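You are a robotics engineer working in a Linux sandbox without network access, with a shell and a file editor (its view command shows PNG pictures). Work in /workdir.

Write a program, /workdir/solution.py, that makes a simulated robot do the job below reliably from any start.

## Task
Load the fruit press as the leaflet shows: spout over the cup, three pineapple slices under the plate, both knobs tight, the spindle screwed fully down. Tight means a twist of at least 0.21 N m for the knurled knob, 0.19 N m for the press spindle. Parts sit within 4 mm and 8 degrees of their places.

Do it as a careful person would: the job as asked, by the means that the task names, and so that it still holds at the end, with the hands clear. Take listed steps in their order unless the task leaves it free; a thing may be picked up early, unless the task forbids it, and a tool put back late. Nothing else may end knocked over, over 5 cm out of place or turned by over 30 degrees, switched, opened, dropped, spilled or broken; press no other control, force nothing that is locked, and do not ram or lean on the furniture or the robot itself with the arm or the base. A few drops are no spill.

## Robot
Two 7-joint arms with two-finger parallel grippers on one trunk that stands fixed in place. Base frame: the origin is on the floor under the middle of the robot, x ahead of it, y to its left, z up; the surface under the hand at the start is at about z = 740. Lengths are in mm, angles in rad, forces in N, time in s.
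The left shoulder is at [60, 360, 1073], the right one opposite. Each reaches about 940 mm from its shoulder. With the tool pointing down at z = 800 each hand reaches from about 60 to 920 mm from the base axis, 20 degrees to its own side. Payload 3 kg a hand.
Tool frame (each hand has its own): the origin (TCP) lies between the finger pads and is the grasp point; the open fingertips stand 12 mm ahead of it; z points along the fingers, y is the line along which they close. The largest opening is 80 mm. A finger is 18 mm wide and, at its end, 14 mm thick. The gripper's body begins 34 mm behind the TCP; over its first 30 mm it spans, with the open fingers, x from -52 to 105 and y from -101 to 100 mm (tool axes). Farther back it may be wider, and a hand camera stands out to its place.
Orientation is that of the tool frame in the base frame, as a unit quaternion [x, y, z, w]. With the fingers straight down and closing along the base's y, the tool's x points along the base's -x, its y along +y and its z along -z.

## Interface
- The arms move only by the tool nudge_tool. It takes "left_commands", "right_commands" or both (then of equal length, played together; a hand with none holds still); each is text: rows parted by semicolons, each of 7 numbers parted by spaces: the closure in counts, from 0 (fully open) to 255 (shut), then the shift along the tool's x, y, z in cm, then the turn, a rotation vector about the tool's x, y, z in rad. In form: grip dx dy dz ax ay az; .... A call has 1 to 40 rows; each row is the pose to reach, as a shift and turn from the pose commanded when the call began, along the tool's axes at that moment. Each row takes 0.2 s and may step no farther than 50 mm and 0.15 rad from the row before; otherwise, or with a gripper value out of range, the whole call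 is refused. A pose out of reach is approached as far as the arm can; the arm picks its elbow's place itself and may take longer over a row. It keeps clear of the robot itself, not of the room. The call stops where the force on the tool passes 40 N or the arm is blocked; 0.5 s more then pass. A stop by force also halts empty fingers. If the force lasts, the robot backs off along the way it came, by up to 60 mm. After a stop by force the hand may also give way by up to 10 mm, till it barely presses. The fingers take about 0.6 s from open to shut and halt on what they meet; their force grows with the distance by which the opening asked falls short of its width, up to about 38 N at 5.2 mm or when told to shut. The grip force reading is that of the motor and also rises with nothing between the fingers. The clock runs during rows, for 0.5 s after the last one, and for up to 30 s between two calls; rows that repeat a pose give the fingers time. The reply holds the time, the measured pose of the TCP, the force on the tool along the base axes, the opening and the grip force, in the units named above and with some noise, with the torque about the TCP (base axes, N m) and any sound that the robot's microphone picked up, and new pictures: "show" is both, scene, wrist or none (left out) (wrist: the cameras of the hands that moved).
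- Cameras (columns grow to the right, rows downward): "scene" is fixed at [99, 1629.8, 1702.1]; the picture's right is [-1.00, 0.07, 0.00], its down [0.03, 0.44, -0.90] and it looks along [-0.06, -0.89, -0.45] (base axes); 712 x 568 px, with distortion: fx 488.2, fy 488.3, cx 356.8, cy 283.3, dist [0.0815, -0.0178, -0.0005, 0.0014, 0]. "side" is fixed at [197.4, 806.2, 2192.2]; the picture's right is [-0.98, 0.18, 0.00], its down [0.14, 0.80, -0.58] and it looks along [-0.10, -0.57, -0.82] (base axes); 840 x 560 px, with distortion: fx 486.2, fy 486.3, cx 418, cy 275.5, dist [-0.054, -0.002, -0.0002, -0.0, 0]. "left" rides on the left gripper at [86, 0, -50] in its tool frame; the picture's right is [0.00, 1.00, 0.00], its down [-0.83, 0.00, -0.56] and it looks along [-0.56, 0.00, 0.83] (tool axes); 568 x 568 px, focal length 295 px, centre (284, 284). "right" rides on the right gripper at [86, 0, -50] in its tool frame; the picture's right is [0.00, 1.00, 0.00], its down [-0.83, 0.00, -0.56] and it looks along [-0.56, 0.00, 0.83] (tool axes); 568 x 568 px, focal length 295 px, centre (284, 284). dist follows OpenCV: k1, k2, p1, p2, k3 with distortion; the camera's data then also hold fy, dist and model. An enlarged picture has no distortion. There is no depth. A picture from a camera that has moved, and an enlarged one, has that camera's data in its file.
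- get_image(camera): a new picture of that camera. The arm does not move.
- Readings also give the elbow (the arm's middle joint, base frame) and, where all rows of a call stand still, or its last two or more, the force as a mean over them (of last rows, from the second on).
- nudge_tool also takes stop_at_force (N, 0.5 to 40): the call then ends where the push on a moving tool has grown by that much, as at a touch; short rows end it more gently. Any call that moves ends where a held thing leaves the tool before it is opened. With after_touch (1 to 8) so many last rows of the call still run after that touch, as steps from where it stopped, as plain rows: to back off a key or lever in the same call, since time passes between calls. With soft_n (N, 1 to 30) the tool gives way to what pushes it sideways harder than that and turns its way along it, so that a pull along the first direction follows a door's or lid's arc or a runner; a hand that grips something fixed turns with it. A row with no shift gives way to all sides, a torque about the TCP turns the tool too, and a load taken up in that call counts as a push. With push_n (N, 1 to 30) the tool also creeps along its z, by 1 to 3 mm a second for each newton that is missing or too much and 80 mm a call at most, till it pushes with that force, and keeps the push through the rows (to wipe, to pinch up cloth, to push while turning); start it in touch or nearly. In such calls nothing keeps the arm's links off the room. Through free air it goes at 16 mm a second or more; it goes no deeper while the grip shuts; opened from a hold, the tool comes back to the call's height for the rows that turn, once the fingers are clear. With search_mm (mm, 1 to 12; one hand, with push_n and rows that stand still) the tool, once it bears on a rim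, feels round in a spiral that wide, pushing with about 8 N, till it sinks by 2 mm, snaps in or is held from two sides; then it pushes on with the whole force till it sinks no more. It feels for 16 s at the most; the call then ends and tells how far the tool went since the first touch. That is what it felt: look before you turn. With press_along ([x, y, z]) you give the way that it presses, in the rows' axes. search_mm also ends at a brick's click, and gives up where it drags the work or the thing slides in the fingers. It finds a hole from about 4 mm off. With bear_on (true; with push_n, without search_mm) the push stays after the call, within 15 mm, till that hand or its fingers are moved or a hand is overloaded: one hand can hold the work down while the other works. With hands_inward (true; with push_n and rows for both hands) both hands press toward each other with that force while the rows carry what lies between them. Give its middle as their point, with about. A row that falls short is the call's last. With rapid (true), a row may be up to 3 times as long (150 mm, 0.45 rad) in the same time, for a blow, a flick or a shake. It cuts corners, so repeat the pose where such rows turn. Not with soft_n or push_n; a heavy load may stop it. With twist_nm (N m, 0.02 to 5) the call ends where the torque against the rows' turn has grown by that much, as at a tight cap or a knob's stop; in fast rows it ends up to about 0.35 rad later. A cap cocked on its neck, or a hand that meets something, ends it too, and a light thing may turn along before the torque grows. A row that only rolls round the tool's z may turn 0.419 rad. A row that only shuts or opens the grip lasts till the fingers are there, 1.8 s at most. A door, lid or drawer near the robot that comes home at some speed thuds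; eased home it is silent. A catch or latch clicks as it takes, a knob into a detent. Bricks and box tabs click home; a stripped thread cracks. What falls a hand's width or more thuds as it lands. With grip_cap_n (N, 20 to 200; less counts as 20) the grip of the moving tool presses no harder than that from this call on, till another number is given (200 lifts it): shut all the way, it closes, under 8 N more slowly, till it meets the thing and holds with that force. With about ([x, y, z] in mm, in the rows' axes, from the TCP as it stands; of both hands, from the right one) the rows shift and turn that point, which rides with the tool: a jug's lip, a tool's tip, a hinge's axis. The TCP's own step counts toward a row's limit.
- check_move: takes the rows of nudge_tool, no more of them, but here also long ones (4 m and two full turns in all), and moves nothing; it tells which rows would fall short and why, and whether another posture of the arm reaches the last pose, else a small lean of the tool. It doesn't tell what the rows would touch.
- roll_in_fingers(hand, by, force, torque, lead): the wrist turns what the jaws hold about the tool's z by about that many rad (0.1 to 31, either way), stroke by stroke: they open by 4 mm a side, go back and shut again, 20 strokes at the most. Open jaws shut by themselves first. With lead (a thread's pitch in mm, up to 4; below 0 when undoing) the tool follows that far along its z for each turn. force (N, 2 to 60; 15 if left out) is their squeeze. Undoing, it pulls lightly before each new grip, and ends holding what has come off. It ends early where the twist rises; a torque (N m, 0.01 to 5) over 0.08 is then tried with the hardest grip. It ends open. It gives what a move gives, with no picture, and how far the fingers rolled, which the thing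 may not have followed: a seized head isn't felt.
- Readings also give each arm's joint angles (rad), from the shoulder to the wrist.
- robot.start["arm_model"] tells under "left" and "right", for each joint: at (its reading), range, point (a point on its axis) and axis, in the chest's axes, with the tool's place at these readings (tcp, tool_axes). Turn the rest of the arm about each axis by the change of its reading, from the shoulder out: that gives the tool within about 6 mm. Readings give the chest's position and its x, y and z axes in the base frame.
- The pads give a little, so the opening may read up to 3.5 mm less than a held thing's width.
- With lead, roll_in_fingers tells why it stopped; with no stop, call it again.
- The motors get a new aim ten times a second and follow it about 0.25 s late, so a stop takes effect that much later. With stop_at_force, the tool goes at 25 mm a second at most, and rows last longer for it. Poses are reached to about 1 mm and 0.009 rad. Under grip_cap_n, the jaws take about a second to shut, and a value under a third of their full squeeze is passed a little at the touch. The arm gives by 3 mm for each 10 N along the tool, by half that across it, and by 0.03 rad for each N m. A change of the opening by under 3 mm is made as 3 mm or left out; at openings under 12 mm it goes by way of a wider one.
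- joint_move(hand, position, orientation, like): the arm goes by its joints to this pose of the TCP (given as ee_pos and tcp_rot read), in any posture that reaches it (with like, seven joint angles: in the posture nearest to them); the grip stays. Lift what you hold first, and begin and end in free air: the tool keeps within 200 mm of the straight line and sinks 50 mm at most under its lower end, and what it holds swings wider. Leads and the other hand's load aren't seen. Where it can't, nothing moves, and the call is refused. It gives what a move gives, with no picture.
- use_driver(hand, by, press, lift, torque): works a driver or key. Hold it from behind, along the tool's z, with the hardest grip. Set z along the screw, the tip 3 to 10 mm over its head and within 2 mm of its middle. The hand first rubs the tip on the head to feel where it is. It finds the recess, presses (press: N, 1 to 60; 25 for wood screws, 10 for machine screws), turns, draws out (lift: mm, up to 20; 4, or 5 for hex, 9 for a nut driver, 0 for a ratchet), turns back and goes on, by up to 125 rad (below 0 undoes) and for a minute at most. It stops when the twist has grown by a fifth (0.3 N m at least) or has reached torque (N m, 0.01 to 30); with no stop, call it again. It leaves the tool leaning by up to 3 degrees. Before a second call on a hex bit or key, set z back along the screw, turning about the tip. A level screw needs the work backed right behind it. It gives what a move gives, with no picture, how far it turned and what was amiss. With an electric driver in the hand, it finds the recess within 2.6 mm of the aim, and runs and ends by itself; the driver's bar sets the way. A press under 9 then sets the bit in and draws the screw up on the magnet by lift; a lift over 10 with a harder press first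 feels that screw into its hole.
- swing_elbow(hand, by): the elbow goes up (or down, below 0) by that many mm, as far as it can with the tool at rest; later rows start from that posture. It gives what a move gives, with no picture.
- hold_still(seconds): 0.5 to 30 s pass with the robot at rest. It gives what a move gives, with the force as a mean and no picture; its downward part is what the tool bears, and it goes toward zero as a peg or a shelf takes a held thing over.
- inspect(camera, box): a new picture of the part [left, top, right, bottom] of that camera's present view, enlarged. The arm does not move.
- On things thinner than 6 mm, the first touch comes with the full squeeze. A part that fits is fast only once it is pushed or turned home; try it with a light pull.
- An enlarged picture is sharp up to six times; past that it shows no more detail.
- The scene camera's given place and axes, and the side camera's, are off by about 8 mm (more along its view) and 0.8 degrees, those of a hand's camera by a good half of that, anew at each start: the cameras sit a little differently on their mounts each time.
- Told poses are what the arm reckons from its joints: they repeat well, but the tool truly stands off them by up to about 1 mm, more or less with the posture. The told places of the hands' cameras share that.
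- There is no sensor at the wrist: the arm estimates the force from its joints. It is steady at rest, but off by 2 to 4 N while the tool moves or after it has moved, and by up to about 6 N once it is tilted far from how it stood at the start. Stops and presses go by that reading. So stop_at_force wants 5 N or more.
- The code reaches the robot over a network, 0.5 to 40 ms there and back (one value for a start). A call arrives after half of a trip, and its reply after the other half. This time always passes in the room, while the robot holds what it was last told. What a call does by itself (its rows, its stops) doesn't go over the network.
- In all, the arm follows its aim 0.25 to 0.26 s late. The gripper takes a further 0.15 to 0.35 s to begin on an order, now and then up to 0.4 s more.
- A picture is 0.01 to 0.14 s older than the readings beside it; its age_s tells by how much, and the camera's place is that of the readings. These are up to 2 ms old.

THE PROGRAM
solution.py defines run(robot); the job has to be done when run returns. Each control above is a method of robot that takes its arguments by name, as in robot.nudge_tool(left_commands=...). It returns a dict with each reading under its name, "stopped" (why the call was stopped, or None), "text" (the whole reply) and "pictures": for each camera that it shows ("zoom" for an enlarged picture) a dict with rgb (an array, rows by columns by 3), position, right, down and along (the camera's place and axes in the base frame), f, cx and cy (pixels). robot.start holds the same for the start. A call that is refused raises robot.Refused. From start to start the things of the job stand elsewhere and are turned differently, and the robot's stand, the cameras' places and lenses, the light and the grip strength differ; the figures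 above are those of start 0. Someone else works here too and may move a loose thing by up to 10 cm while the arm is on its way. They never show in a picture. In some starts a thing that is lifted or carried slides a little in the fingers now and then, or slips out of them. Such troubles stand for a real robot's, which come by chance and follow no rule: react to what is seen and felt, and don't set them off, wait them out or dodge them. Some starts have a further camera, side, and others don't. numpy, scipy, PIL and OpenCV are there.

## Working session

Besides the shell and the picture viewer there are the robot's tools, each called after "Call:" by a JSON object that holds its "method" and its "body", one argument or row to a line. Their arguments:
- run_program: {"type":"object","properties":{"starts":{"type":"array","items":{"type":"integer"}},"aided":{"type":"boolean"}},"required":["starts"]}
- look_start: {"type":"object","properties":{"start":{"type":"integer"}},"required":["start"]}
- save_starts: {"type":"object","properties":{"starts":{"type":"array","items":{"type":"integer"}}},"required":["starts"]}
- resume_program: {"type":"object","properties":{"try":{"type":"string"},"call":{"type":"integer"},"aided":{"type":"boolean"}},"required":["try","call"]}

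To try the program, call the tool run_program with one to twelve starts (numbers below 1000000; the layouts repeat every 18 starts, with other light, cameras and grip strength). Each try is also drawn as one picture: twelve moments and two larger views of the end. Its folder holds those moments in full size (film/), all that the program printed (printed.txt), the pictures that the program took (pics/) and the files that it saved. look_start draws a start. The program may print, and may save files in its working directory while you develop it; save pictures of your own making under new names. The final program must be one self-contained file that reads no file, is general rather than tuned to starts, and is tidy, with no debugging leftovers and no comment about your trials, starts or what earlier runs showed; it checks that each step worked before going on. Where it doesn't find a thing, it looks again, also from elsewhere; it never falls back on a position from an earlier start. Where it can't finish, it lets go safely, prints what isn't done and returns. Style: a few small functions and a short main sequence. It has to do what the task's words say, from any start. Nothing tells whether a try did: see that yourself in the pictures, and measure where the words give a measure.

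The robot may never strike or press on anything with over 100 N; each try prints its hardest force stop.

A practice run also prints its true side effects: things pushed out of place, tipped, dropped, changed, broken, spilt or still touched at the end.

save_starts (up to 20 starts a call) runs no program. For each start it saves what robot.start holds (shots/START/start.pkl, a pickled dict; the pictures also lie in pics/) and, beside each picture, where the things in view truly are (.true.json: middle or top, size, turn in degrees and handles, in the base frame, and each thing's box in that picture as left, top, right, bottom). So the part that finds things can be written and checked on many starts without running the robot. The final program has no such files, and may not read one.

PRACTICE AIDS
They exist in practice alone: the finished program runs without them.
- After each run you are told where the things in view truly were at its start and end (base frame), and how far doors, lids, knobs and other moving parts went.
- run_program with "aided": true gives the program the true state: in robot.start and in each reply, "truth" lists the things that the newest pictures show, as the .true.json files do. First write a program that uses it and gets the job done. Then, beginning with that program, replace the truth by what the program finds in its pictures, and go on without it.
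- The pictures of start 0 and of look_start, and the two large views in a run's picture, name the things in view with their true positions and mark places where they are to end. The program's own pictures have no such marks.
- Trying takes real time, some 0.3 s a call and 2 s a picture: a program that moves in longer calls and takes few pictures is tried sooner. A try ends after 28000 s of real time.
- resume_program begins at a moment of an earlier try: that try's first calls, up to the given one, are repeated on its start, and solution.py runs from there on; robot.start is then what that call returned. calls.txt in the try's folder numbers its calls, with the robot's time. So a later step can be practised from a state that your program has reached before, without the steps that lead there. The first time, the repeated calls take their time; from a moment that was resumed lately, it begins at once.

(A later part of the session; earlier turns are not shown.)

View /workdir/pics/o.png

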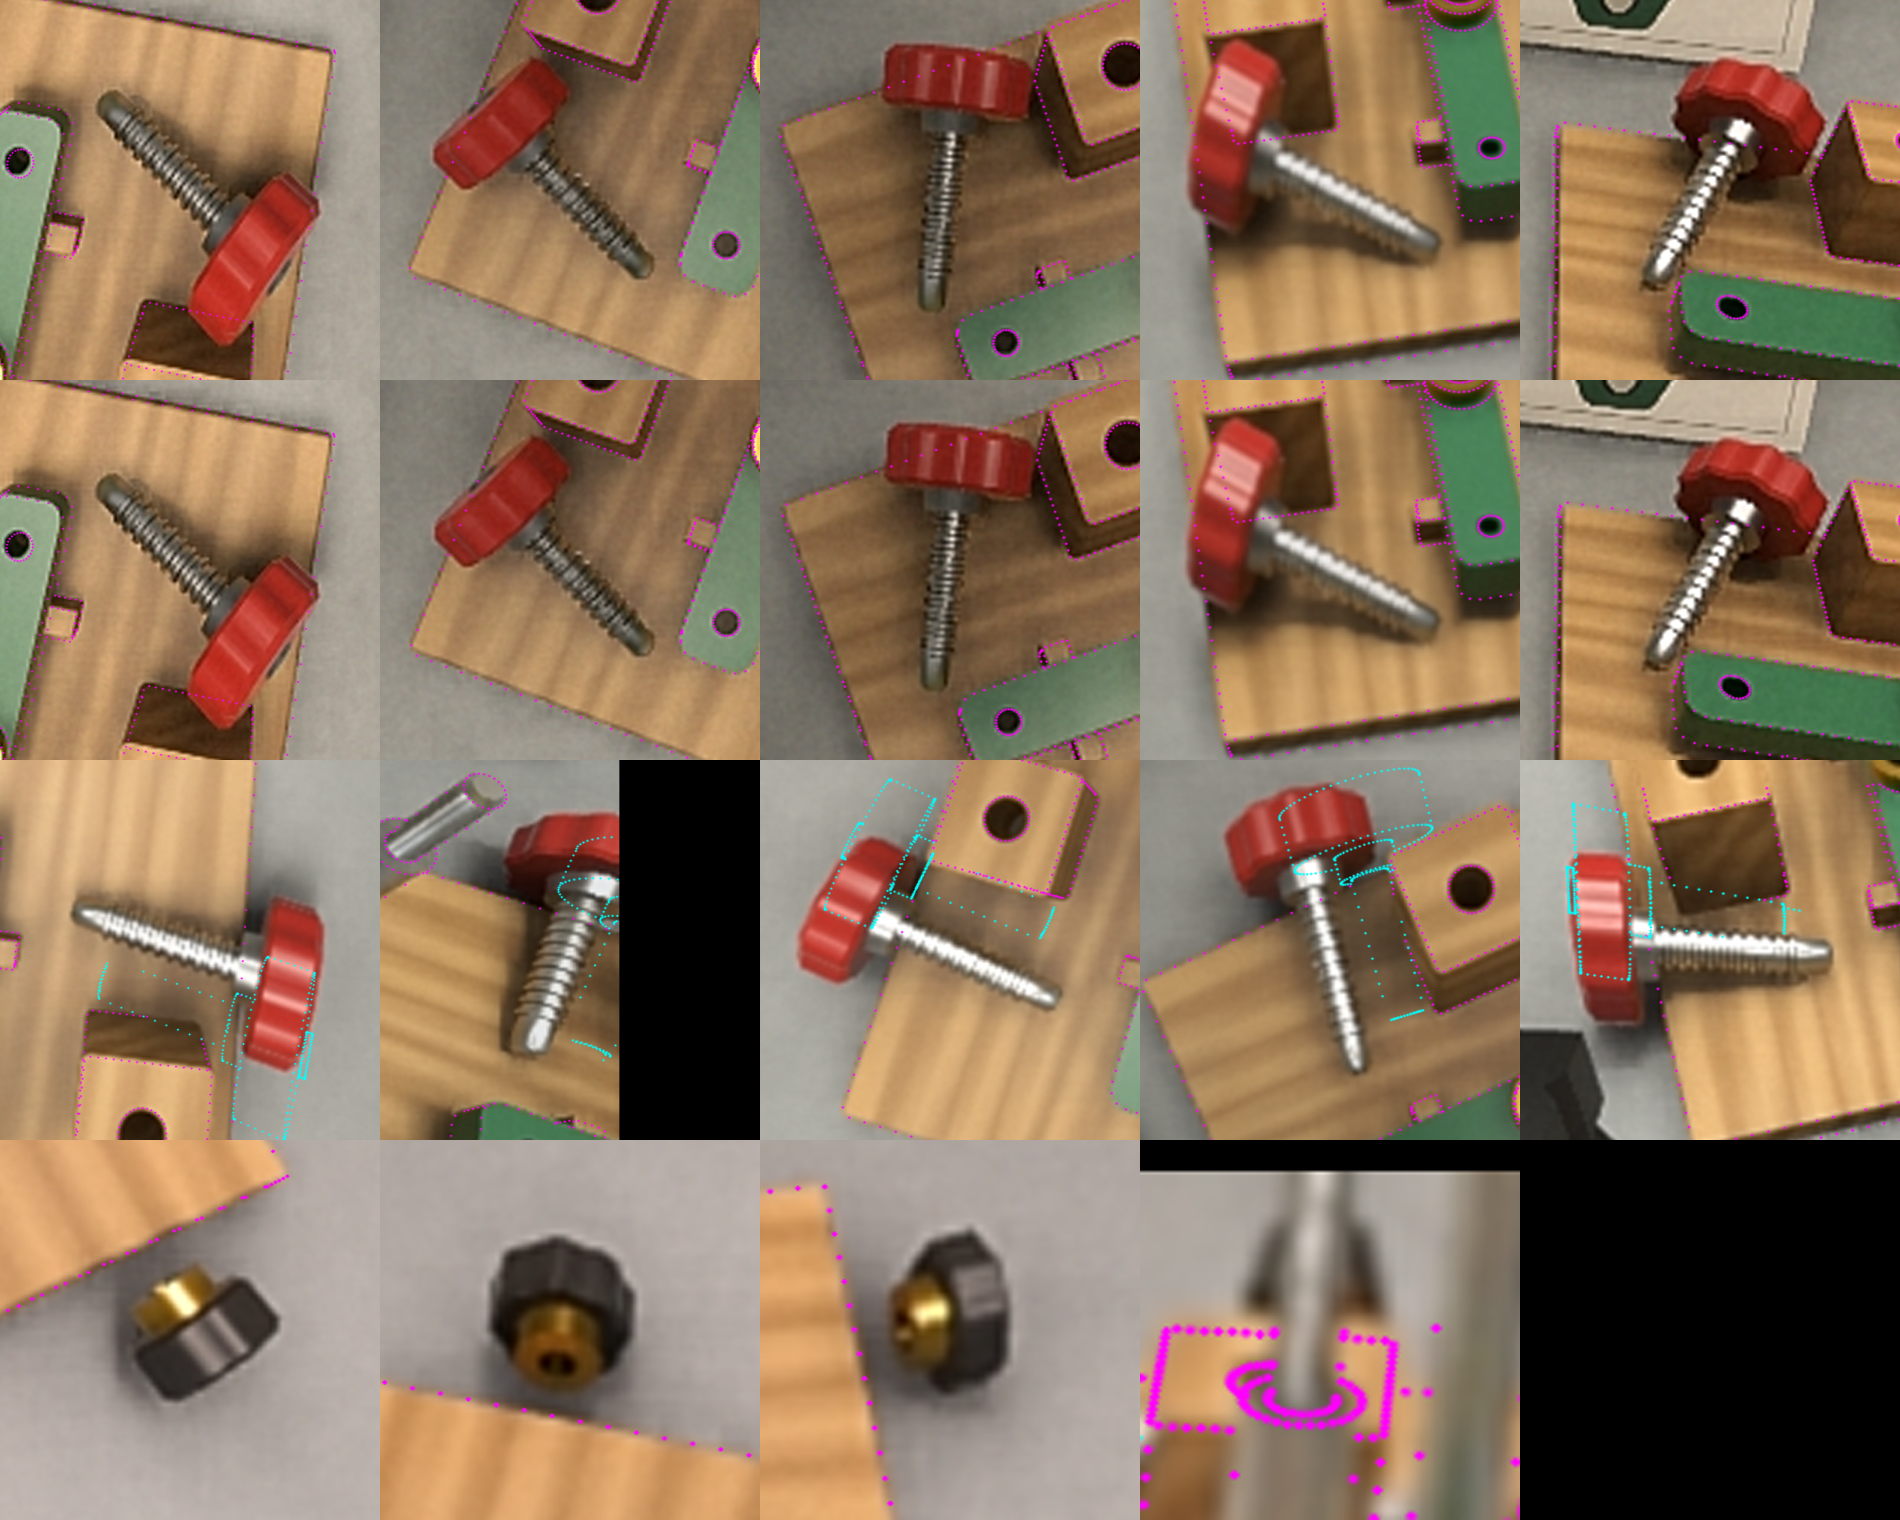

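```bash
cd /workdir && ls && ls src dev runs && cat src/a_head.py src/b_shapes.py
```

```text
dev
pics
runs
shots
solution.py
src
start0
summ.py
dev:
X0.pkl
base.py
calib0.py
calib1.py
d3.py
lib.py
m1.py
m2.py
m3.py
m4.py
meas.py
pics
runs
sheet.py
shots
survey1.py
t1.py
t10.py
t11.py
t12.py
t13.py
t14.py
t15.py
t2.py
t3.py
t4.py
t5.py
t6.py
t7.py
t8.py
t9.py
tune.py

runs:
002_start0
003_start0
005_start0
006_start0
007_start0
008_start0
009_start0
010_start0
011_start0
012_start0
013_start1
013_start14
013_start2
013_start5
014_start1
014_start14
014_start2
014_start5
015_start0
015_start12
015_start13
015_start16
015_start3
015_start4
015_start6
015_start7
015_start8
015_start9

src:
a_head.py
b_shapes.py
c_vision.py
d_arm.py
"""Load the fruit press: cup, pan, sleeve, three slices, plate, crossbar, two knobs, spindle.

Lengths are in mm, poses are 4 x 4 matrices in the base frame. Every thing is modelled as a few
prisms, which serve both to fit it to the hand cameras' pictures and to keep the hands off it.
"""
import itertools

import cv2
import numpy as np
from scipy.optimize import least_squares
from scipy.spatial.transform import Rotation

X, Y, Z = np.eye(3)
DOWN = np.diag([-1., 1, -1, 1])             # fingers down, camera on the robot's side
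CAMERA = np.array([86., 0, -50])            # the hand camera's nominal place in the tool frame
TRAVEL = 1030                               # height at which the hands cross the table


class Failed(Exception):
    """A step that can't be done."""


# ---------------------------------------------------------------- poses

def shift(*xyz):
    T = np.eye(4)
    T[:3, 3] = np.hstack(xyz)
    return T


def turn(axis, degrees):
    T = np.eye(4)
    T[:3, :3] = Rotation.from_rotvec(np.multiply(axis, degrees), degrees=True).as_matrix()
    return T


def rotvec(T):
    return Rotation.from_matrix(T[:3, :3]).as_rotvec(degrees=True)


def carry(T, points):
    return points @ T[:3, :3].T + T[:3, 3]


def unit(v):
    return v / (np.linalg.norm(v, axis=-1, keepdims=True) + 1e-12)


def swing(a, b):
    """The smallest turn that takes direction a to direction b, as a rotation vector."""
    return unit(np.cross(a, b) + 1e-9 * X) * np.degrees(np.arccos(np.clip(a @ b, -1, 1)))


def tilt(T):
    return np.linalg.norm(swing(Z, T[:3, 2]))


def bearing(v):
    return np.degrees(np.arctan2(v[1], v[0]))


def at_height(T, z):
    return shift(0, 0, z - T[2, 3]) @ T


inv = np.linalg.inv


# ---------------------------------------------------------------- shapes

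class Prism:
    """The hull of some circles (x, y, radius), from height low to high; flat ones are mere outlines."""

    def __init__(self, low, high, *circles, bore=0):
        ring = np.exp(2j * np.pi * (np.arange(40) + .5) / 40)
        spots = np.concatenate([x + 1j * y + r * ring for x, y, r in circles])
        corners = spots[cv2.convexHull(np.float32(np.c_[spots.real, spots.imag]), returnPoints=False)[:, 0]]
        sides = np.roll(corners, -1) - corners
        self.low, self.high, self.bore, self.corners = low, high, bore, np.c_[corners.real, corners.imag, 0 * sides.real]
        self.normals = np.r_[unit(np.c_[sides.imag, -sides.real, 0 * sides.real]), [Z, -Z]]
        self.limits = np.r_[(self.normals[:-2] * self.corners).sum(1), high, -low]
        run = np.r_[0, np.cumsum(abs(sides))]
        line = np.interp(np.linspace(0, run[-1], int(5 * run[-1] ** .5), False), run, np.r_[corners, corners[0]])
        ahead = (np.roll(line, -1) - np.roll(line, 1)) / 2
        if bore:
            line, ahead = np.r_[line, bore * line / abs(line)], np.r_[ahead, ahead]
        self.points = np.vstack([np.c_[line.real, line.imag, 0 * line.real + z] for z in {low, high}])
        self.tangents = np.vstack([np.c_[ahead.real, ahead.imag, 0 * line.real] for z in {low, high}])

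    def sides(self, eye):
        """Points on the two upright lines of the silhouette, each with its tangent."""
        facing = self.normals[:-2] @ eye > self.limits[:-2]
        heights, step = np.linspace(self.low, self.high, int(3 * (self.high - self.low) ** .5), False, True)
        points = (self.corners[facing != np.roll(facing, 1), None] + np.outer(heights + step / 2, Z)).reshape(-1, 3)
        return np.c_[points, 0 * points + step * Z]

    def entry(self, starts, ways, margin):
        """How far the rays run till they meet the prism, grown by the margin."""
        rate = ways @ self.normals.T + 1e-9
        t = (self.limits + margin - starts @ self.normals.T) / rate
        near, far = np.where(rate < 0, t, 0).max(1), np.where(rate > 0, t, np.inf).min(1)
        met = near < far
        if self.bore:
            met &= np.max([np.hypot(*(starts + d[:, None] * ways).T[:2]) for d in (near, far)], 0) > self.bore - margin
        return np.where(met, near, np.inf)


def disc(low, high, radius, x=0, y=0, bore=0):
    return Prism(low, high, (x, y, radius), bore=bore)


def block(low, high, xs, ys, radius=.5):
    inner = lambda a, b: (min(a, b) + radius, max(a, b) - radius)
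    return Prism(low, high, *[(x, y, radius) for x in inner(*xs) for y in inner(*ys)])


class Kind:
    """A sort of thing. Its key point has the colour and rests at the heights that `rests` gives with
    each tilt, the likely ones first; `period` is the turn after which it looks the same (0: round).
    The fingers take it at `grip`, where it has that width."""

    def __init__(self, name, prisms, key=(0, 0, 0), colour=None, period=0, rests=(), grip=None, width=0):
        self.name, self.prisms, self.key, self.colour, self.period = name, prisms, np.array(key, float), colour, period
        self.rests, self.grip, self.width = rests or [(0, key[2])], np.array(grip or key, float), width
        self.points = np.vstack([p.points for p in prisms])
        self.tangents = np.vstack([p.tangents for p in prisms])
        self.solids = [p for p in prisms if p.high > p.low]
        self.middle = (self.points.min(0) + self.points.max(0)) / 2
        self.size = np.linalg.norm(self.points - self.middle, axis=1).max()


class Thing:
    def __init__(self, kind, pose):
        self.kind, self.pose, self.score = kind, pose, 0

    @property
    def key(self):
        return carry(self.pose, self.kind.key)

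    def entry(self, starts, ways, margin=0):
        starts, ways = carry(inv(self.pose), starts), np.broadcast_to(ways @ self.pose[:3, :3], starts.shape)
        near = np.linalg.norm(np.cross(self.kind.middle - starts, ways), axis=1) < self.kind.size + 2 * abs(margin)
        out = np.full(len(starts), np.inf)
        if near.any():
            out[near] = np.min([p.entry(starts[near], ways[near], margin) for p in self.kind.solids], 0)
        return out


def entry(things, starts, ways, margin=0):
    return np.min([np.full(len(starts), np.inf)] + [t.entry(starts, ways, margin) for t in things], 0)


BOTH = (-1, 1)
FRAME = Kind('frame', [
    Prism(0, 11, *[(s * x, y, r) for s in BOTH for x, y, r in ((90.5, -29, 4), (78.3, 44.6, 16), (65, 58.5, 16), (34, -118, 16))]),
    disc(12, 51, 47), disc(51, 55.7, 58), disc(12, 17.7, 29.5, y=-92), disc(17.7, 17.7, 26.4, y=-92),
    *[disc(56, 64, 3.5, 54 * np.cos(a), 54 * np.sin(a)) for a in np.radians([45, 135, 240, 300])],
    *[p for s in BOTH for p in (disc(12, 23, 10, 68 * s), disc(23, 152, 7, 68 * s), disc(152, 176.5, 4, 68 * s))]],
    (0, 0, 56), 'green', 360)
TRAY = Kind('tray', [block(0, 4, (-128, 128), (-118, 118), 14), block(10, 10, (-130, 130), (-120, 120), 14)],
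            (0, 0, 4), 'red', 180)
BOARD = Kind('board', [block(0, 10, (-120, 120), (-110, 110)), block(10, 50, (-21, 21), (53, 95), 2),
                       disc(50, 50, 7.8, y=74), *[block(10, 20, (s * 35, s * 45), (-24, 24)) for s in BOTH]],
             (0, -60, 10), 'wood', 360)
CUP = Kind('cup', [disc(0, 38, 23.6), disc(38, 40.3, 26.3, bore=23.5)], (0, 0, 20),
           rests=[(0, 20), (87, 25), (180, 20)], grip=(0, 0, 36), width=51)
PAN = Kind('pan', [disc(0, 22, 50, bore=47), disc(0, 4, 47), disc(8, 8, 29), block(0, 12.5, (-10.6, 10.6), (-78, -49))],
           (0, 0, 11), period=360, rests=[(0, 11), (180, 11)], grip=(0, -64, 14), width=21)
SLEEVE = Kind('sleeve', [disc(0, 70, 35.2, bore=32.2)], (0, 0, 35), rests=[(0, 35), (90, 35)], grip=(0, 0, 64), width=70)
SLICE = Kind('slice', [disc(0, 16, 28.3)], (0, 0, 16), 'yellow', grip=(0, 0, 20), width=54)
PLATE = Kind('plate', [disc(0, 4, 31), disc(5, 22, 11)], (0, 0, 4),
             rests=[(0, 4), (11, 10), (138, 21), (180, 18)], grip=(0, 0, 22), width=21)
BAR = Kind('crossbar', [Prism(0, 13.8, (70, 0, 14), (-76.7, 6.7, 7.3), (-76.7, -6.7, 7.3)),
                        disc(14, 19.8, 13.5, bore=9.1), *[disc(14, 14, 4.7, 68 * s) for s in BOTH]],
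           (36, 0, 14), 'green', 360, [(0, 24), (0, 14)], (0, 0, 14), 28)
KNOB = Kind('knob', [disc(0, 7, 9), disc(7, 17.2, 14.6), disc(18, 18, 4.1), disc(0, 0, 4.1)], (0, 0, 12.5), 'dark',
            rests=[(0, 12.5), (53, 14.5), (90, 14.5), (180, 5.5)], grip=(0, 0, 12.5), width=29)
SPINDLE = Kind('spindle', [disc(0, 13, 5.7), disc(13, 62, 7), disc(62, 70, 11), disc(70, 87, 26), disc(88, 90, 7)],
               (0, 0, 79), 'red', rests=[(72, 27.5), (180, 11)], width=54)


def hand(width):
    fingers = [block(low, high, (-x, x), (s * (width / 2 + inner), s * (width / 2 + outer))) for s in BOTH
               for low, high, x, inner, outer in ((-6, 12, 9, 0, 14), (-15, -6, 10, 5, 21), (-34, -15, 11, 12, 31))]
    return Kind('hand', fingers + [block(-45, -34, (-21, 21), (-100, 100))])
```

```bash
cd /workdir && cat src/c_vision.py src/d_arm.py
```

```text
# ---------------------------------------------------------------- seeing

HUES = {'red': (0, 14, .4), 'wood': (31, 11, .25), 'yellow': (50, 12, .3), 'green': (135, 40, .12)}
FLAT, FREE = (5, 5, 1, .1, .1, 5), (5, 5, 5, 8, 8, 8)      # how far a fit may shift (mm) and turn (degrees)


class View:
    """A hand camera's picture."""

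    def __init__(self, arm, picture):
        self.arm, self.rgb, self.f = arm, picture['rgb'], picture['f']
        self.centre = np.array([picture['cx'], picture['cy']]) - .5
        self.told = shift(carry(arm.pose, CAMERA))
        axes = np.c_[picture['right'], picture['down'], picture['along']]
        self.told[:3, :3] = Rotation.from_matrix(axes).as_matrix()
        self.tool, self.width, self.cache = arm.pose, arm.width, {}

    @property
    def pose(self):
        return self.told @ self.arm.mount

    def pixels(self, points):
        q = carry(inv(self.pose), points)
        return q[..., :2] / np.maximum(q[..., 2:], 1) * self.f + self.centre

    def scale(self, point):
        """Pixels to the mm at that point."""
        return self.f / max(carry(inv(self.pose), point)[2], 1)

    def shows(self, points, things=()):
        if 'clear' not in self.cache:
            self.cache['clear'] = np.ones(self.rgb.shape[:2], np.float32)
            for prism in hand(self.width).solids:
                outline = cv2.convexHull(np.int32(self.pixels(carry(self.tool, prism.points))))
                cv2.fillConvexPoly(self.cache['clear'], outline, 0)
        seen = sample(self.cache['clear'], self.pixels(points))[:, 0] > .99
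        ways = self.pose[:3, 3] - points[seen]
        seen[seen] = entry(things, points[seen], unit(ways), -.4) > np.linalg.norm(ways, axis=1)
        return seen

    def edges(self, thing, others, most=2000):
        """Some of the thing's visible edge points, the edges' normals in the picture, and their lengths."""
        kind, eye = thing.kind, carry(inv(thing.pose), self.pose[:3, 3])
        rows = np.vstack([np.c_[kind.points, kind.tangents], *[p.sides(eye) for p in kind.solids]])
        rows = rows[::len(rows) // most + 1]
        points, tangents = carry(thing.pose, rows[:, :3]), rows[:, 3:] @ thing.pose[:3, :3].T
        seen = self.shows(points, [thing, *others])
        along = self.pixels(points[seen] + tangents[seen]) - self.pixels(points[seen])
        return points[seen], unit(along)[:, ::-1] * [1, -1], np.linalg.norm(along, axis=1)

    def field(self, blur):
        """Strength of the edges by direction (as doubled angles), from 0 to 1, at that blur in pixels."""
        level = max(round(2 * np.log2(blur)), 0)
        if level not in self.cache:
            blur = 2 ** (level / 2)
            image = cv2.GaussianBlur(np.sqrt(np.float32(self.rgb) + 10), (0, 0), .8 * blur)
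            gx, gy = (cv2.Sobel(image, -1, *d, ksize=1) * blur for d in ((1, 0), (0, 1)))
            xx, yy, xy = (gx * gx).sum(2), (gy * gy).sum(2), (gx * gy).sum(2)
            floor = .03 + 2 * np.median((xx + yy)[::4, ::4])
            self.cache[level] = np.dstack([xx - yy, 2 * xy]) / (xx + yy + floor)[..., None]
        return self.cache[level]

    def mask(self, colour):
        if colour not in self.cache:
            flat = self.rgb[::4, ::4].reshape(-1, 3) + 1.
            grey = np.median(flat[np.ptp(flat, axis=1) <= .25 * flat.max(1)], 0)
            image = cv2.GaussianBlur(np.float32(self.rgb / grey), (0, 0), 1)
            hue, depth, light = cv2.split(cv2.cvtColor(image, cv2.COLOR_RGB2HSV))
            if colour == 'dark':
                self.cache[colour] = np.float32((light < .7) & (depth < .4))
            else:
                middle, spread, least = HUES[colour]
                self.cache[colour] = np.float32((abs((hue - middle + 180) % 360 - 180) < spread) & (depth > least))
        return self.cache[colour]


def sample(image, pixels):
    flat = np.float32(pixels).reshape(-1, 1, 2)
    parts = [cv2.remap(image, flat[i:i + 30000], None, cv2.INTER_LINEAR) for i in range(0, len(flat), 30000)]
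    return np.vstack(parts).reshape(*pixels.shape[:-1], -1)


def scores(thing, views, others, offsets=np.zeros((1, 3)), blur=.6, most=2000):
    """How well the pictures bear out the thing's edges, for each offset of it."""
    total, count = np.zeros(len(offsets)), thing.kind.size * min(most / len(thing.kind.points), 1)
    for view in views:
        points, normals, lengths = view.edges(thing, others, most)
        if len(points):
            scale, (nx, ny) = view.scale(thing.key), normals.T
            found = sample(view.field(blur * scale), view.pixels(points + offsets[:, None]))
            total += (found[..., 0] * (nx * nx - ny * ny) + found[..., 1] * 2 * nx * ny) @ lengths / scale
            count += lengths.sum() / scale
    return total / count


def edge_rows(view, thing, others, reach):
    """For each edge point: how it moves with the thing, how far off the picture has it, and how clearly."""
    points, normals, _ = view.edges(thing, others)
    if not len(points):
        return np.zeros((0, 8))
    scale = view.scale(thing.key)
    reach, blur = max(reach * scale, 1.5), max(reach * scale / 4, .7)
    steps = np.linspace(-reach, reach, 17)
    spots = view.pixels(points)[:, None] + steps[:, None] * normals[:, None]
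    image = cv2.GaussianBlur(np.float32(view.rgb) ** .75, (0, 0), blur)
    half = blur * .7 * normals[:, None]
    slope = np.linalg.norm(sample(image, spots + half) - sample(image, spots - half), axis=2)
    left, mid, right = slope[:, :-2], slope[:, 1:-1], slope[:, 2:]
    merit = ((mid >= left) & (mid > right)) * mid / (mid + 4) * np.exp(-(steps[1:-1] / reach) ** 2)
    best = np.arange(len(points)), merit.argmax(1)
    between = ((left - right) / np.minimum(left + right - 2 * mid, -1e-6))[best].clip(-1, 1) * reach / 16
    moves = np.stack([((view.pixels(points + d) - view.pixels(points)) * normals).sum(1) for d in np.eye(3)], 1)
    turns = np.radians(np.cross(points - thing.key, moves))
    weight = merit[best] / max(1, .4 * scale) ** 2
    off = steps[1:-1][best[1]] + between
    return np.c_[moves, turns, off, weight / (1 + (2.5 * off / reach) ** 2)]


def fit(thing, views, others, loose=FREE, reaches=(3, 2, 1.4, 1, 1), around=0):
    """Move the thing onto its edges in the pictures, after trying places that far around; gives its score."""
    others = [t for t in others if t is not thing]
    if around:
        offsets = grid(np.zeros(3), around, max(around / 10, 1))
        thing.pose = shift(offsets[scores(thing, views, others, offsets, max(around / 14, .7), 300).argmax()]) @ thing.pose
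    moved, stiff = np.zeros(6), np.diag(4 / np.square(loose))
    for reach in reaches:
        rows = np.vstack([np.zeros(8)] + [edge_rows(view, thing, others, reach) for view in views])
        J, off, weight = rows[:, :6], rows[:, 6], rows[:, 7]
        step = np.linalg.solve(J.T * weight @ J + stiff, J.T * weight @ off - stiff @ moved)
        thing.pose = shift(thing.key + step[:3]) @ turn(step[3:], 1) @ shift(-thing.key) @ thing.pose
        moved += step
    thing.score = scores(thing, views, others)[0]
    return thing.score


def grid(middle, reach, step):
    xs, ys = (np.arange(-(r // step), r // step + 1) * step for r in np.broadcast_to(reach, 2))
    return middle + np.stack(np.meshgrid(xs, ys, [0.]), -1).reshape(-1, 3)


def nearest(views, point, count=4):
    return sorted((v for v in views if v.shows(point[None])[0]), key=lambda v: -v.scale(point))[:count]


def coloured(views, points, kind):
    """Whether the pictures show the kind's colour round these points."""
    votes, seen = np.zeros((2, len(points)))
    for view in views:
        shown, size = view.shows(points), int(min(kind.size, 50) * view.f / (view.pose[2, 3] - points[0, 2]) / 2) + 1
        votes += shown * sample(cv2.blur(view.mask(kind.colour), (size, size)), view.pixels(points))[:, 0]
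        seen += shown
    return votes > np.maximum(.3 * seen, min(len(views) / 3, 1))


def guesses(kind, views, others, spots, rest, step):
    """The best poses, with their scores, for a kind of thing in that resting state on each patch of the spots."""
    lean, height = rest
    if kind.colour:
        spots = spots[coloured(views, spots + height * Z, kind)]
    headings = range(0, 360, 20 if kind is KNOB else 60 if lean < 20 else 12) if lean % 180 else \
        range(0, kind.period, 10) if kind.period and kind is not PAN else [0]
    patches = np.unique(spots[:, :2] // (40 * step), axis=0, return_inverse=True)[1]
    for patch in np.unique(patches):
        here = spots[patches == patch]
        centre = here.mean(0)
        close = nearest(views, centre + height * Z)
        for heading in headings:
            pose = shift(centre + height * Z) @ turn(Z, heading) @ turn(Y, lean) @ shift(-kind.key)
            values = scores(Thing(kind, pose), close, [], here - centre, .7 * step, 100)
            for _ in range(3):
                best = values.argmax()
                yield values[best], Thing(kind, shift(here[best] - centre) @ pose)
                values[np.linalg.norm(here - here[best], axis=1) < kind.size] = -1


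def home_in(thing, views, others, step, turns):
    """Shift and turn a rough guess on the table, in ever finer steps, to where it scores best."""
    for level in (1, 2, 4):
        offsets = grid(np.zeros(3), step / level, step / level / 2)
        poses = [shift(thing.key) @ turn(Z, a) @ shift(-thing.key) @ thing.pose for a in turns]
        values = np.array([scores(Thing(thing.kind, T), views, others, offsets, max(step / level / 2, 1), 150) for T in poses])
        best, offset = np.unravel_index(values.argmax(), values.shape)
        thing.pose, turns = shift(offsets[offset]) @ poses[best], np.array([-2.5, 0, 2.5]) / level


def search(kind, views, others, middle, reach, rests, count=1):
    """The best matches for a kind of thing that rests within reach of a place on the table."""
    step = np.clip(kind.size / 12, 2.5, 9)
    spots = grid(middle, reach, step)
    flats = [t for t in others if t.kind in (TRAY, BOARD) and (t.kind.colour != kind.colour or len(rests) > 1)]
    for flat in flats:
        spots[np.isfinite(flat.entry(spots, Z)), 2] += flat.kind.key[2]
    spots = spots[entry([t for t in others if t not in flats], spots + 2 * Z, Z) > 9]
    found = [guess for rest in rests for guess in guesses(kind, views, others, spots, rest, step)]
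    found, tried = [thing for _, thing in sorted(found, key=lambda f: -f[0])], []
    while found and len(tried) < 4 + 3 * count:
        thing = found[0]
        found = [t for t in found if np.linalg.norm(t.key - thing.key) > kind.size / 2 or angle(t, thing) > 30]
        close = nearest(views, thing.key, 5)
        home_in(thing, close, others, step, range(0, 360, 10) if kind is PAN else (-5, 0, 5))
        fit(thing, close, others, FREE, (4, 3, 2, 2, 1.5, 1))
        tried.append(thing)
        if kind is BAR:
            tried.append(Thing(kind, thing.pose @ turn(Z, 180)))
            fit(tried[-1], close, others)
    chosen = []
    for thing in sorted(tried, key=lambda t: -t.score):
        if all(np.linalg.norm(thing.key - t.key) > kind.size for t in chosen):
            chosen.append(thing)
    return chosen[:count + 1]


def angle(a, b):
    """How differently two things of a kind are turned, as far as it can be seen."""
    between = inv(a.pose) @ b.pose
    return np.linalg.norm(rotvec(between)) if a.kind.period else tilt(between)


def matches(views):
    """Features that two of the pictures share: the pictures' numbers and the rays in the camera's axes."""
    sift, features, pairs = cv2.SIFT_create(1500, contrastThreshold=.015, enable_precise_upscale=True), [], []
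    for view in views:
        keys, marks = sift.detectAndCompute(cv2.cvtColor(view.rgb, cv2.COLOR_RGB2GRAY), None)
        features.append((np.array([[*(k.pt - view.centre) / view.f, 1] for k in keys]), marks))
    for i, j in itertools.combinations(range(len(views)), 2):
        for a, b in cv2.BFMatcher().knnMatch(features[i][1], features[j][1], k=2):
            rays = features[i][0][a.queryIdx], features[j][0][a.trainIdx]
            if a.distance < .72 * b.distance and np.linalg.norm(rays[0] - rays[1]) > .06:
                pairs.append((i, j, *rays))
    return map(np.array, zip(*pairs))


def pad_corner(views, side):
    """The outer corner of an open finger's black pad: a view, the corner's place, and its pixel there."""
    image = cv2.GaussianBlur(np.float32(np.median([v.rgb for v in views], 0)) ** .75, (0, 0), .7)
    view, steps = views[0], np.arange(-3.5, 3.5, .1)
    known = seen = np.array([8.8, 49.2 * side, 9.6])
    for across, along in [(side * Y, -Z), (Z, -side * Y)] * 2:
        spots = carry(view.tool, seen + steps[:, None, None] * across + np.arange(2, 7)[:, None] * along)
        rise = np.gradient(sample(image, view.pixels(spots)).mean((1, 2))).clip(0)
        seen = seen + across * np.average(steps, weights=rise ** 4 + 1e-12)
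    return view, carry(view.tool, known), view.pixels(carry(view.tool, seen))


def calibrate(views):
    """Find how the hand cameras sit on their mounts, from the fingers and from features that they see
    from several poses. Gives the features' places."""
    i, j, first, second = matches(views)
    arms, corners = list(dict.fromkeys(view.arm for view in views)), []

    def rays(x):
        for arm, m in zip(arms, x.reshape(-1, 6)):
            arm.mount = shift(m[:3] * 3) @ turn(m[3:], .4)
        T = np.array([view.pose for view in views])
        a, b = np.einsum('nij,nj->ni', T[i, :3, :3], first), np.einsum('nij,nj->ni', T[j, :3, :3], second)
        return T[i, :3, 3], T[j, :3, 3] - T[i, :3, 3], a, b

    def misses(x):
        _, base, a, b = rays(x)
        na, nb = np.cross(base, a), np.cross(base, b)
        pads = [np.tile(view.pixels(place) - pixel, 100) for view, place, pixel in corners]
        return np.hstack([views[0].f * (na * b).sum(1) / np.sqrt((na * na + nb * nb).sum(1)), *pads, .3 * x])

    x = np.zeros(6 * len(arms))
    for scale in (3, 1, 1, .4):
        x = least_squares(misses, x, loss='cauchy', f_scale=scale).x
        start, base, a, b = rays(x)
        if scale <= 1:
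            corners = [pad_corner([v for v in views if v.arm is arm], side) for arm in arms for side in BOTH]
    across = np.cross(a, b)
    places = start + a * ((np.cross(base, b) * across).sum(1) / (across * across).sum(1))[:, None]
    return places[(abs(misses(x)[:len(i)]) < 1) & (np.linalg.norm(across, axis=1) > .15)]


def leaflet(places, table):
    """The leaflet on its stand, as a slab through the features that lie in one leaning plane."""
    places, best = places[(places[:, 2] > table + 15) & (places[:, 2] < table + 400)], []
    for a, b, c in places[np.random.default_rng(0).integers(len(places), size=(2000, 3))]:
        normal = unit(np.cross(b - a, c - a))
        members = places[abs((places - a) @ normal) < 4]
        if .3 < abs(normal[2]) < .8 and len(members) > len(best):
            best = members
    middle = np.median(best, 0)
    normal = np.linalg.svd(best - middle, full_matrices=False)[2][2]
    normal *= np.sign(normal[2])
    pose = shift(middle) @ turn(Z, bearing(normal)) @ turn(Y, np.degrees(np.arccos(normal[2])))
    local = carry(inv(pose), best)
    low, high = np.percentile(local[:, 1], (2, 98))
    spare = max((420 - high + low) / 2, 0) + 20
    foot = (table - middle[2]) / pose[2, 0]
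    return Thing(Kind('leaflet', [block(-40, 4, (foot - 340, foot), (low - spare, high + spare))]), pose)


def bare_spots(views, middle):
    """Places on the table with no edges round them in any picture, and the room that each has."""
    spots = grid(middle, (300, 600), 10)
    busy, seen = np.ones((2, len(spots)))
    for view in views:
        shown = view.shows(spots)
        busy += shown * np.linalg.norm(sample(view.field(2), view.pixels(spots)), axis=1)
        seen += shown
    room = 10 * cv2.distanceTransform(np.pad(np.uint8(busy < .5 * seen).reshape(121, 61), 1), cv2.DIST_L2, 5)
    return np.c_[spots, room[1:-1, 1:-1].ravel()]


# ---------------------------------------------------------------- arms

class Arm:
    def __init__(self, robot, side):
        self.robot, self.side, self.sign = robot, side, 1 if side == 'left' else -1
        joint = robot.start['arm_model'][side]['point'][0]
        self.shoulder = np.add(robot.start['chest position'], joint)
        self.mount, self.grip = np.eye(4), 0
        self.read(robot.start)

    def read(self, reply, goal=None):
        """Note the readings, and the commanded pose from which the next rows count."""
        self.pose = shift(reply[self.side + '_ee_pos'])
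        self.pose[:3, :3] = Rotation.from_quat(reply[self.side + '_tcp_rot']).as_matrix()
        self.width, self.aim = reply[self.side + '_width'], self.pose
        if goal is not None and not reply['stopped']:
            miss = inv(goal) @ self.pose
            if np.linalg.norm(miss[:3, 3]) < 2.5 and np.linalg.norm(rotvec(miss)) < 1.5:
                self.aim = goal @ shift(miss[:3, 3] / 4) @ turn(rotvec(miss), 1 / 4)
        return reply

    def angles(self, T):
        """Position, lean and heading, the heading counted within the wrist's range."""
        lean = swing(-Z, T[:3, 2])
        middle = bearing(T[:3, 3] - self.shoulder) - 45 * self.sign
        heading = bearing((turn(lean, -1) @ T @ DOWN)[:3, 0])
        return np.r_[T[:3, 3], lean, (heading - middle + 180) % 360 - 180 + middle]

    def path(self, poses, step, degrees):
        out = []
        for a, b in itertools.pairwise([self.angles(T) for T in [self.aim, *poses]]):
            turned = np.linalg.norm((b - a)[3:6]) + abs(b - a)[6]
            n = int(max(np.linalg.norm((b - a)[:3]) / step, turned / degrees)) + 1
            out += [shift(v[:3]) @ turn(v[3:6], 1) @ turn(Z, v[6]) @ DOWN for v in np.linspace(a, b, n + 1)[1:]]
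        return out

    def rows(self, poses):
        rows, last = [], np.zeros(3)
        for T in poses:
            D = inv(self.aim) @ T
            w = np.radians(rotvec(D))
            last = min(w, w - 2 * np.pi * unit(w), key=lambda v: np.linalg.norm(v - last))
            rows.append('%d %.3f %.3f %.3f %.5f %.5f %.5f' % (self.grip, *D[:3, 3] / 10, *last))
        return {self.side + '_commands': ';'.join(rows)}

    def reaches(self, *poses):
        try:
            return 'every row is in reach' in self.robot.check_move(**self.rows(self.path(poses, 400, 60)))['text']
        except self.robot.Refused:
            return False

    def move(self, *poses, step=45, **options):
        """Go through the poses; tells why the arm stopped early, if it did."""
        path = self.path(poses, step, 8) + [poses[-1]]
        for i in range(0, len(path), 40):
            part = path[i:i + 40]
            reply = self.read(self.robot.nudge_tool(**self.rows(part), **options), part[-1])
            if reply['stopped']:
                return reply['stopped']

    def open_to(self, width, **options):
        self.grip = round(255 * (1 - min(width, 80) / 80))
        self.read(self.robot.nudge_tool(**self.rows([self.aim]), **options), self.aim)
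```

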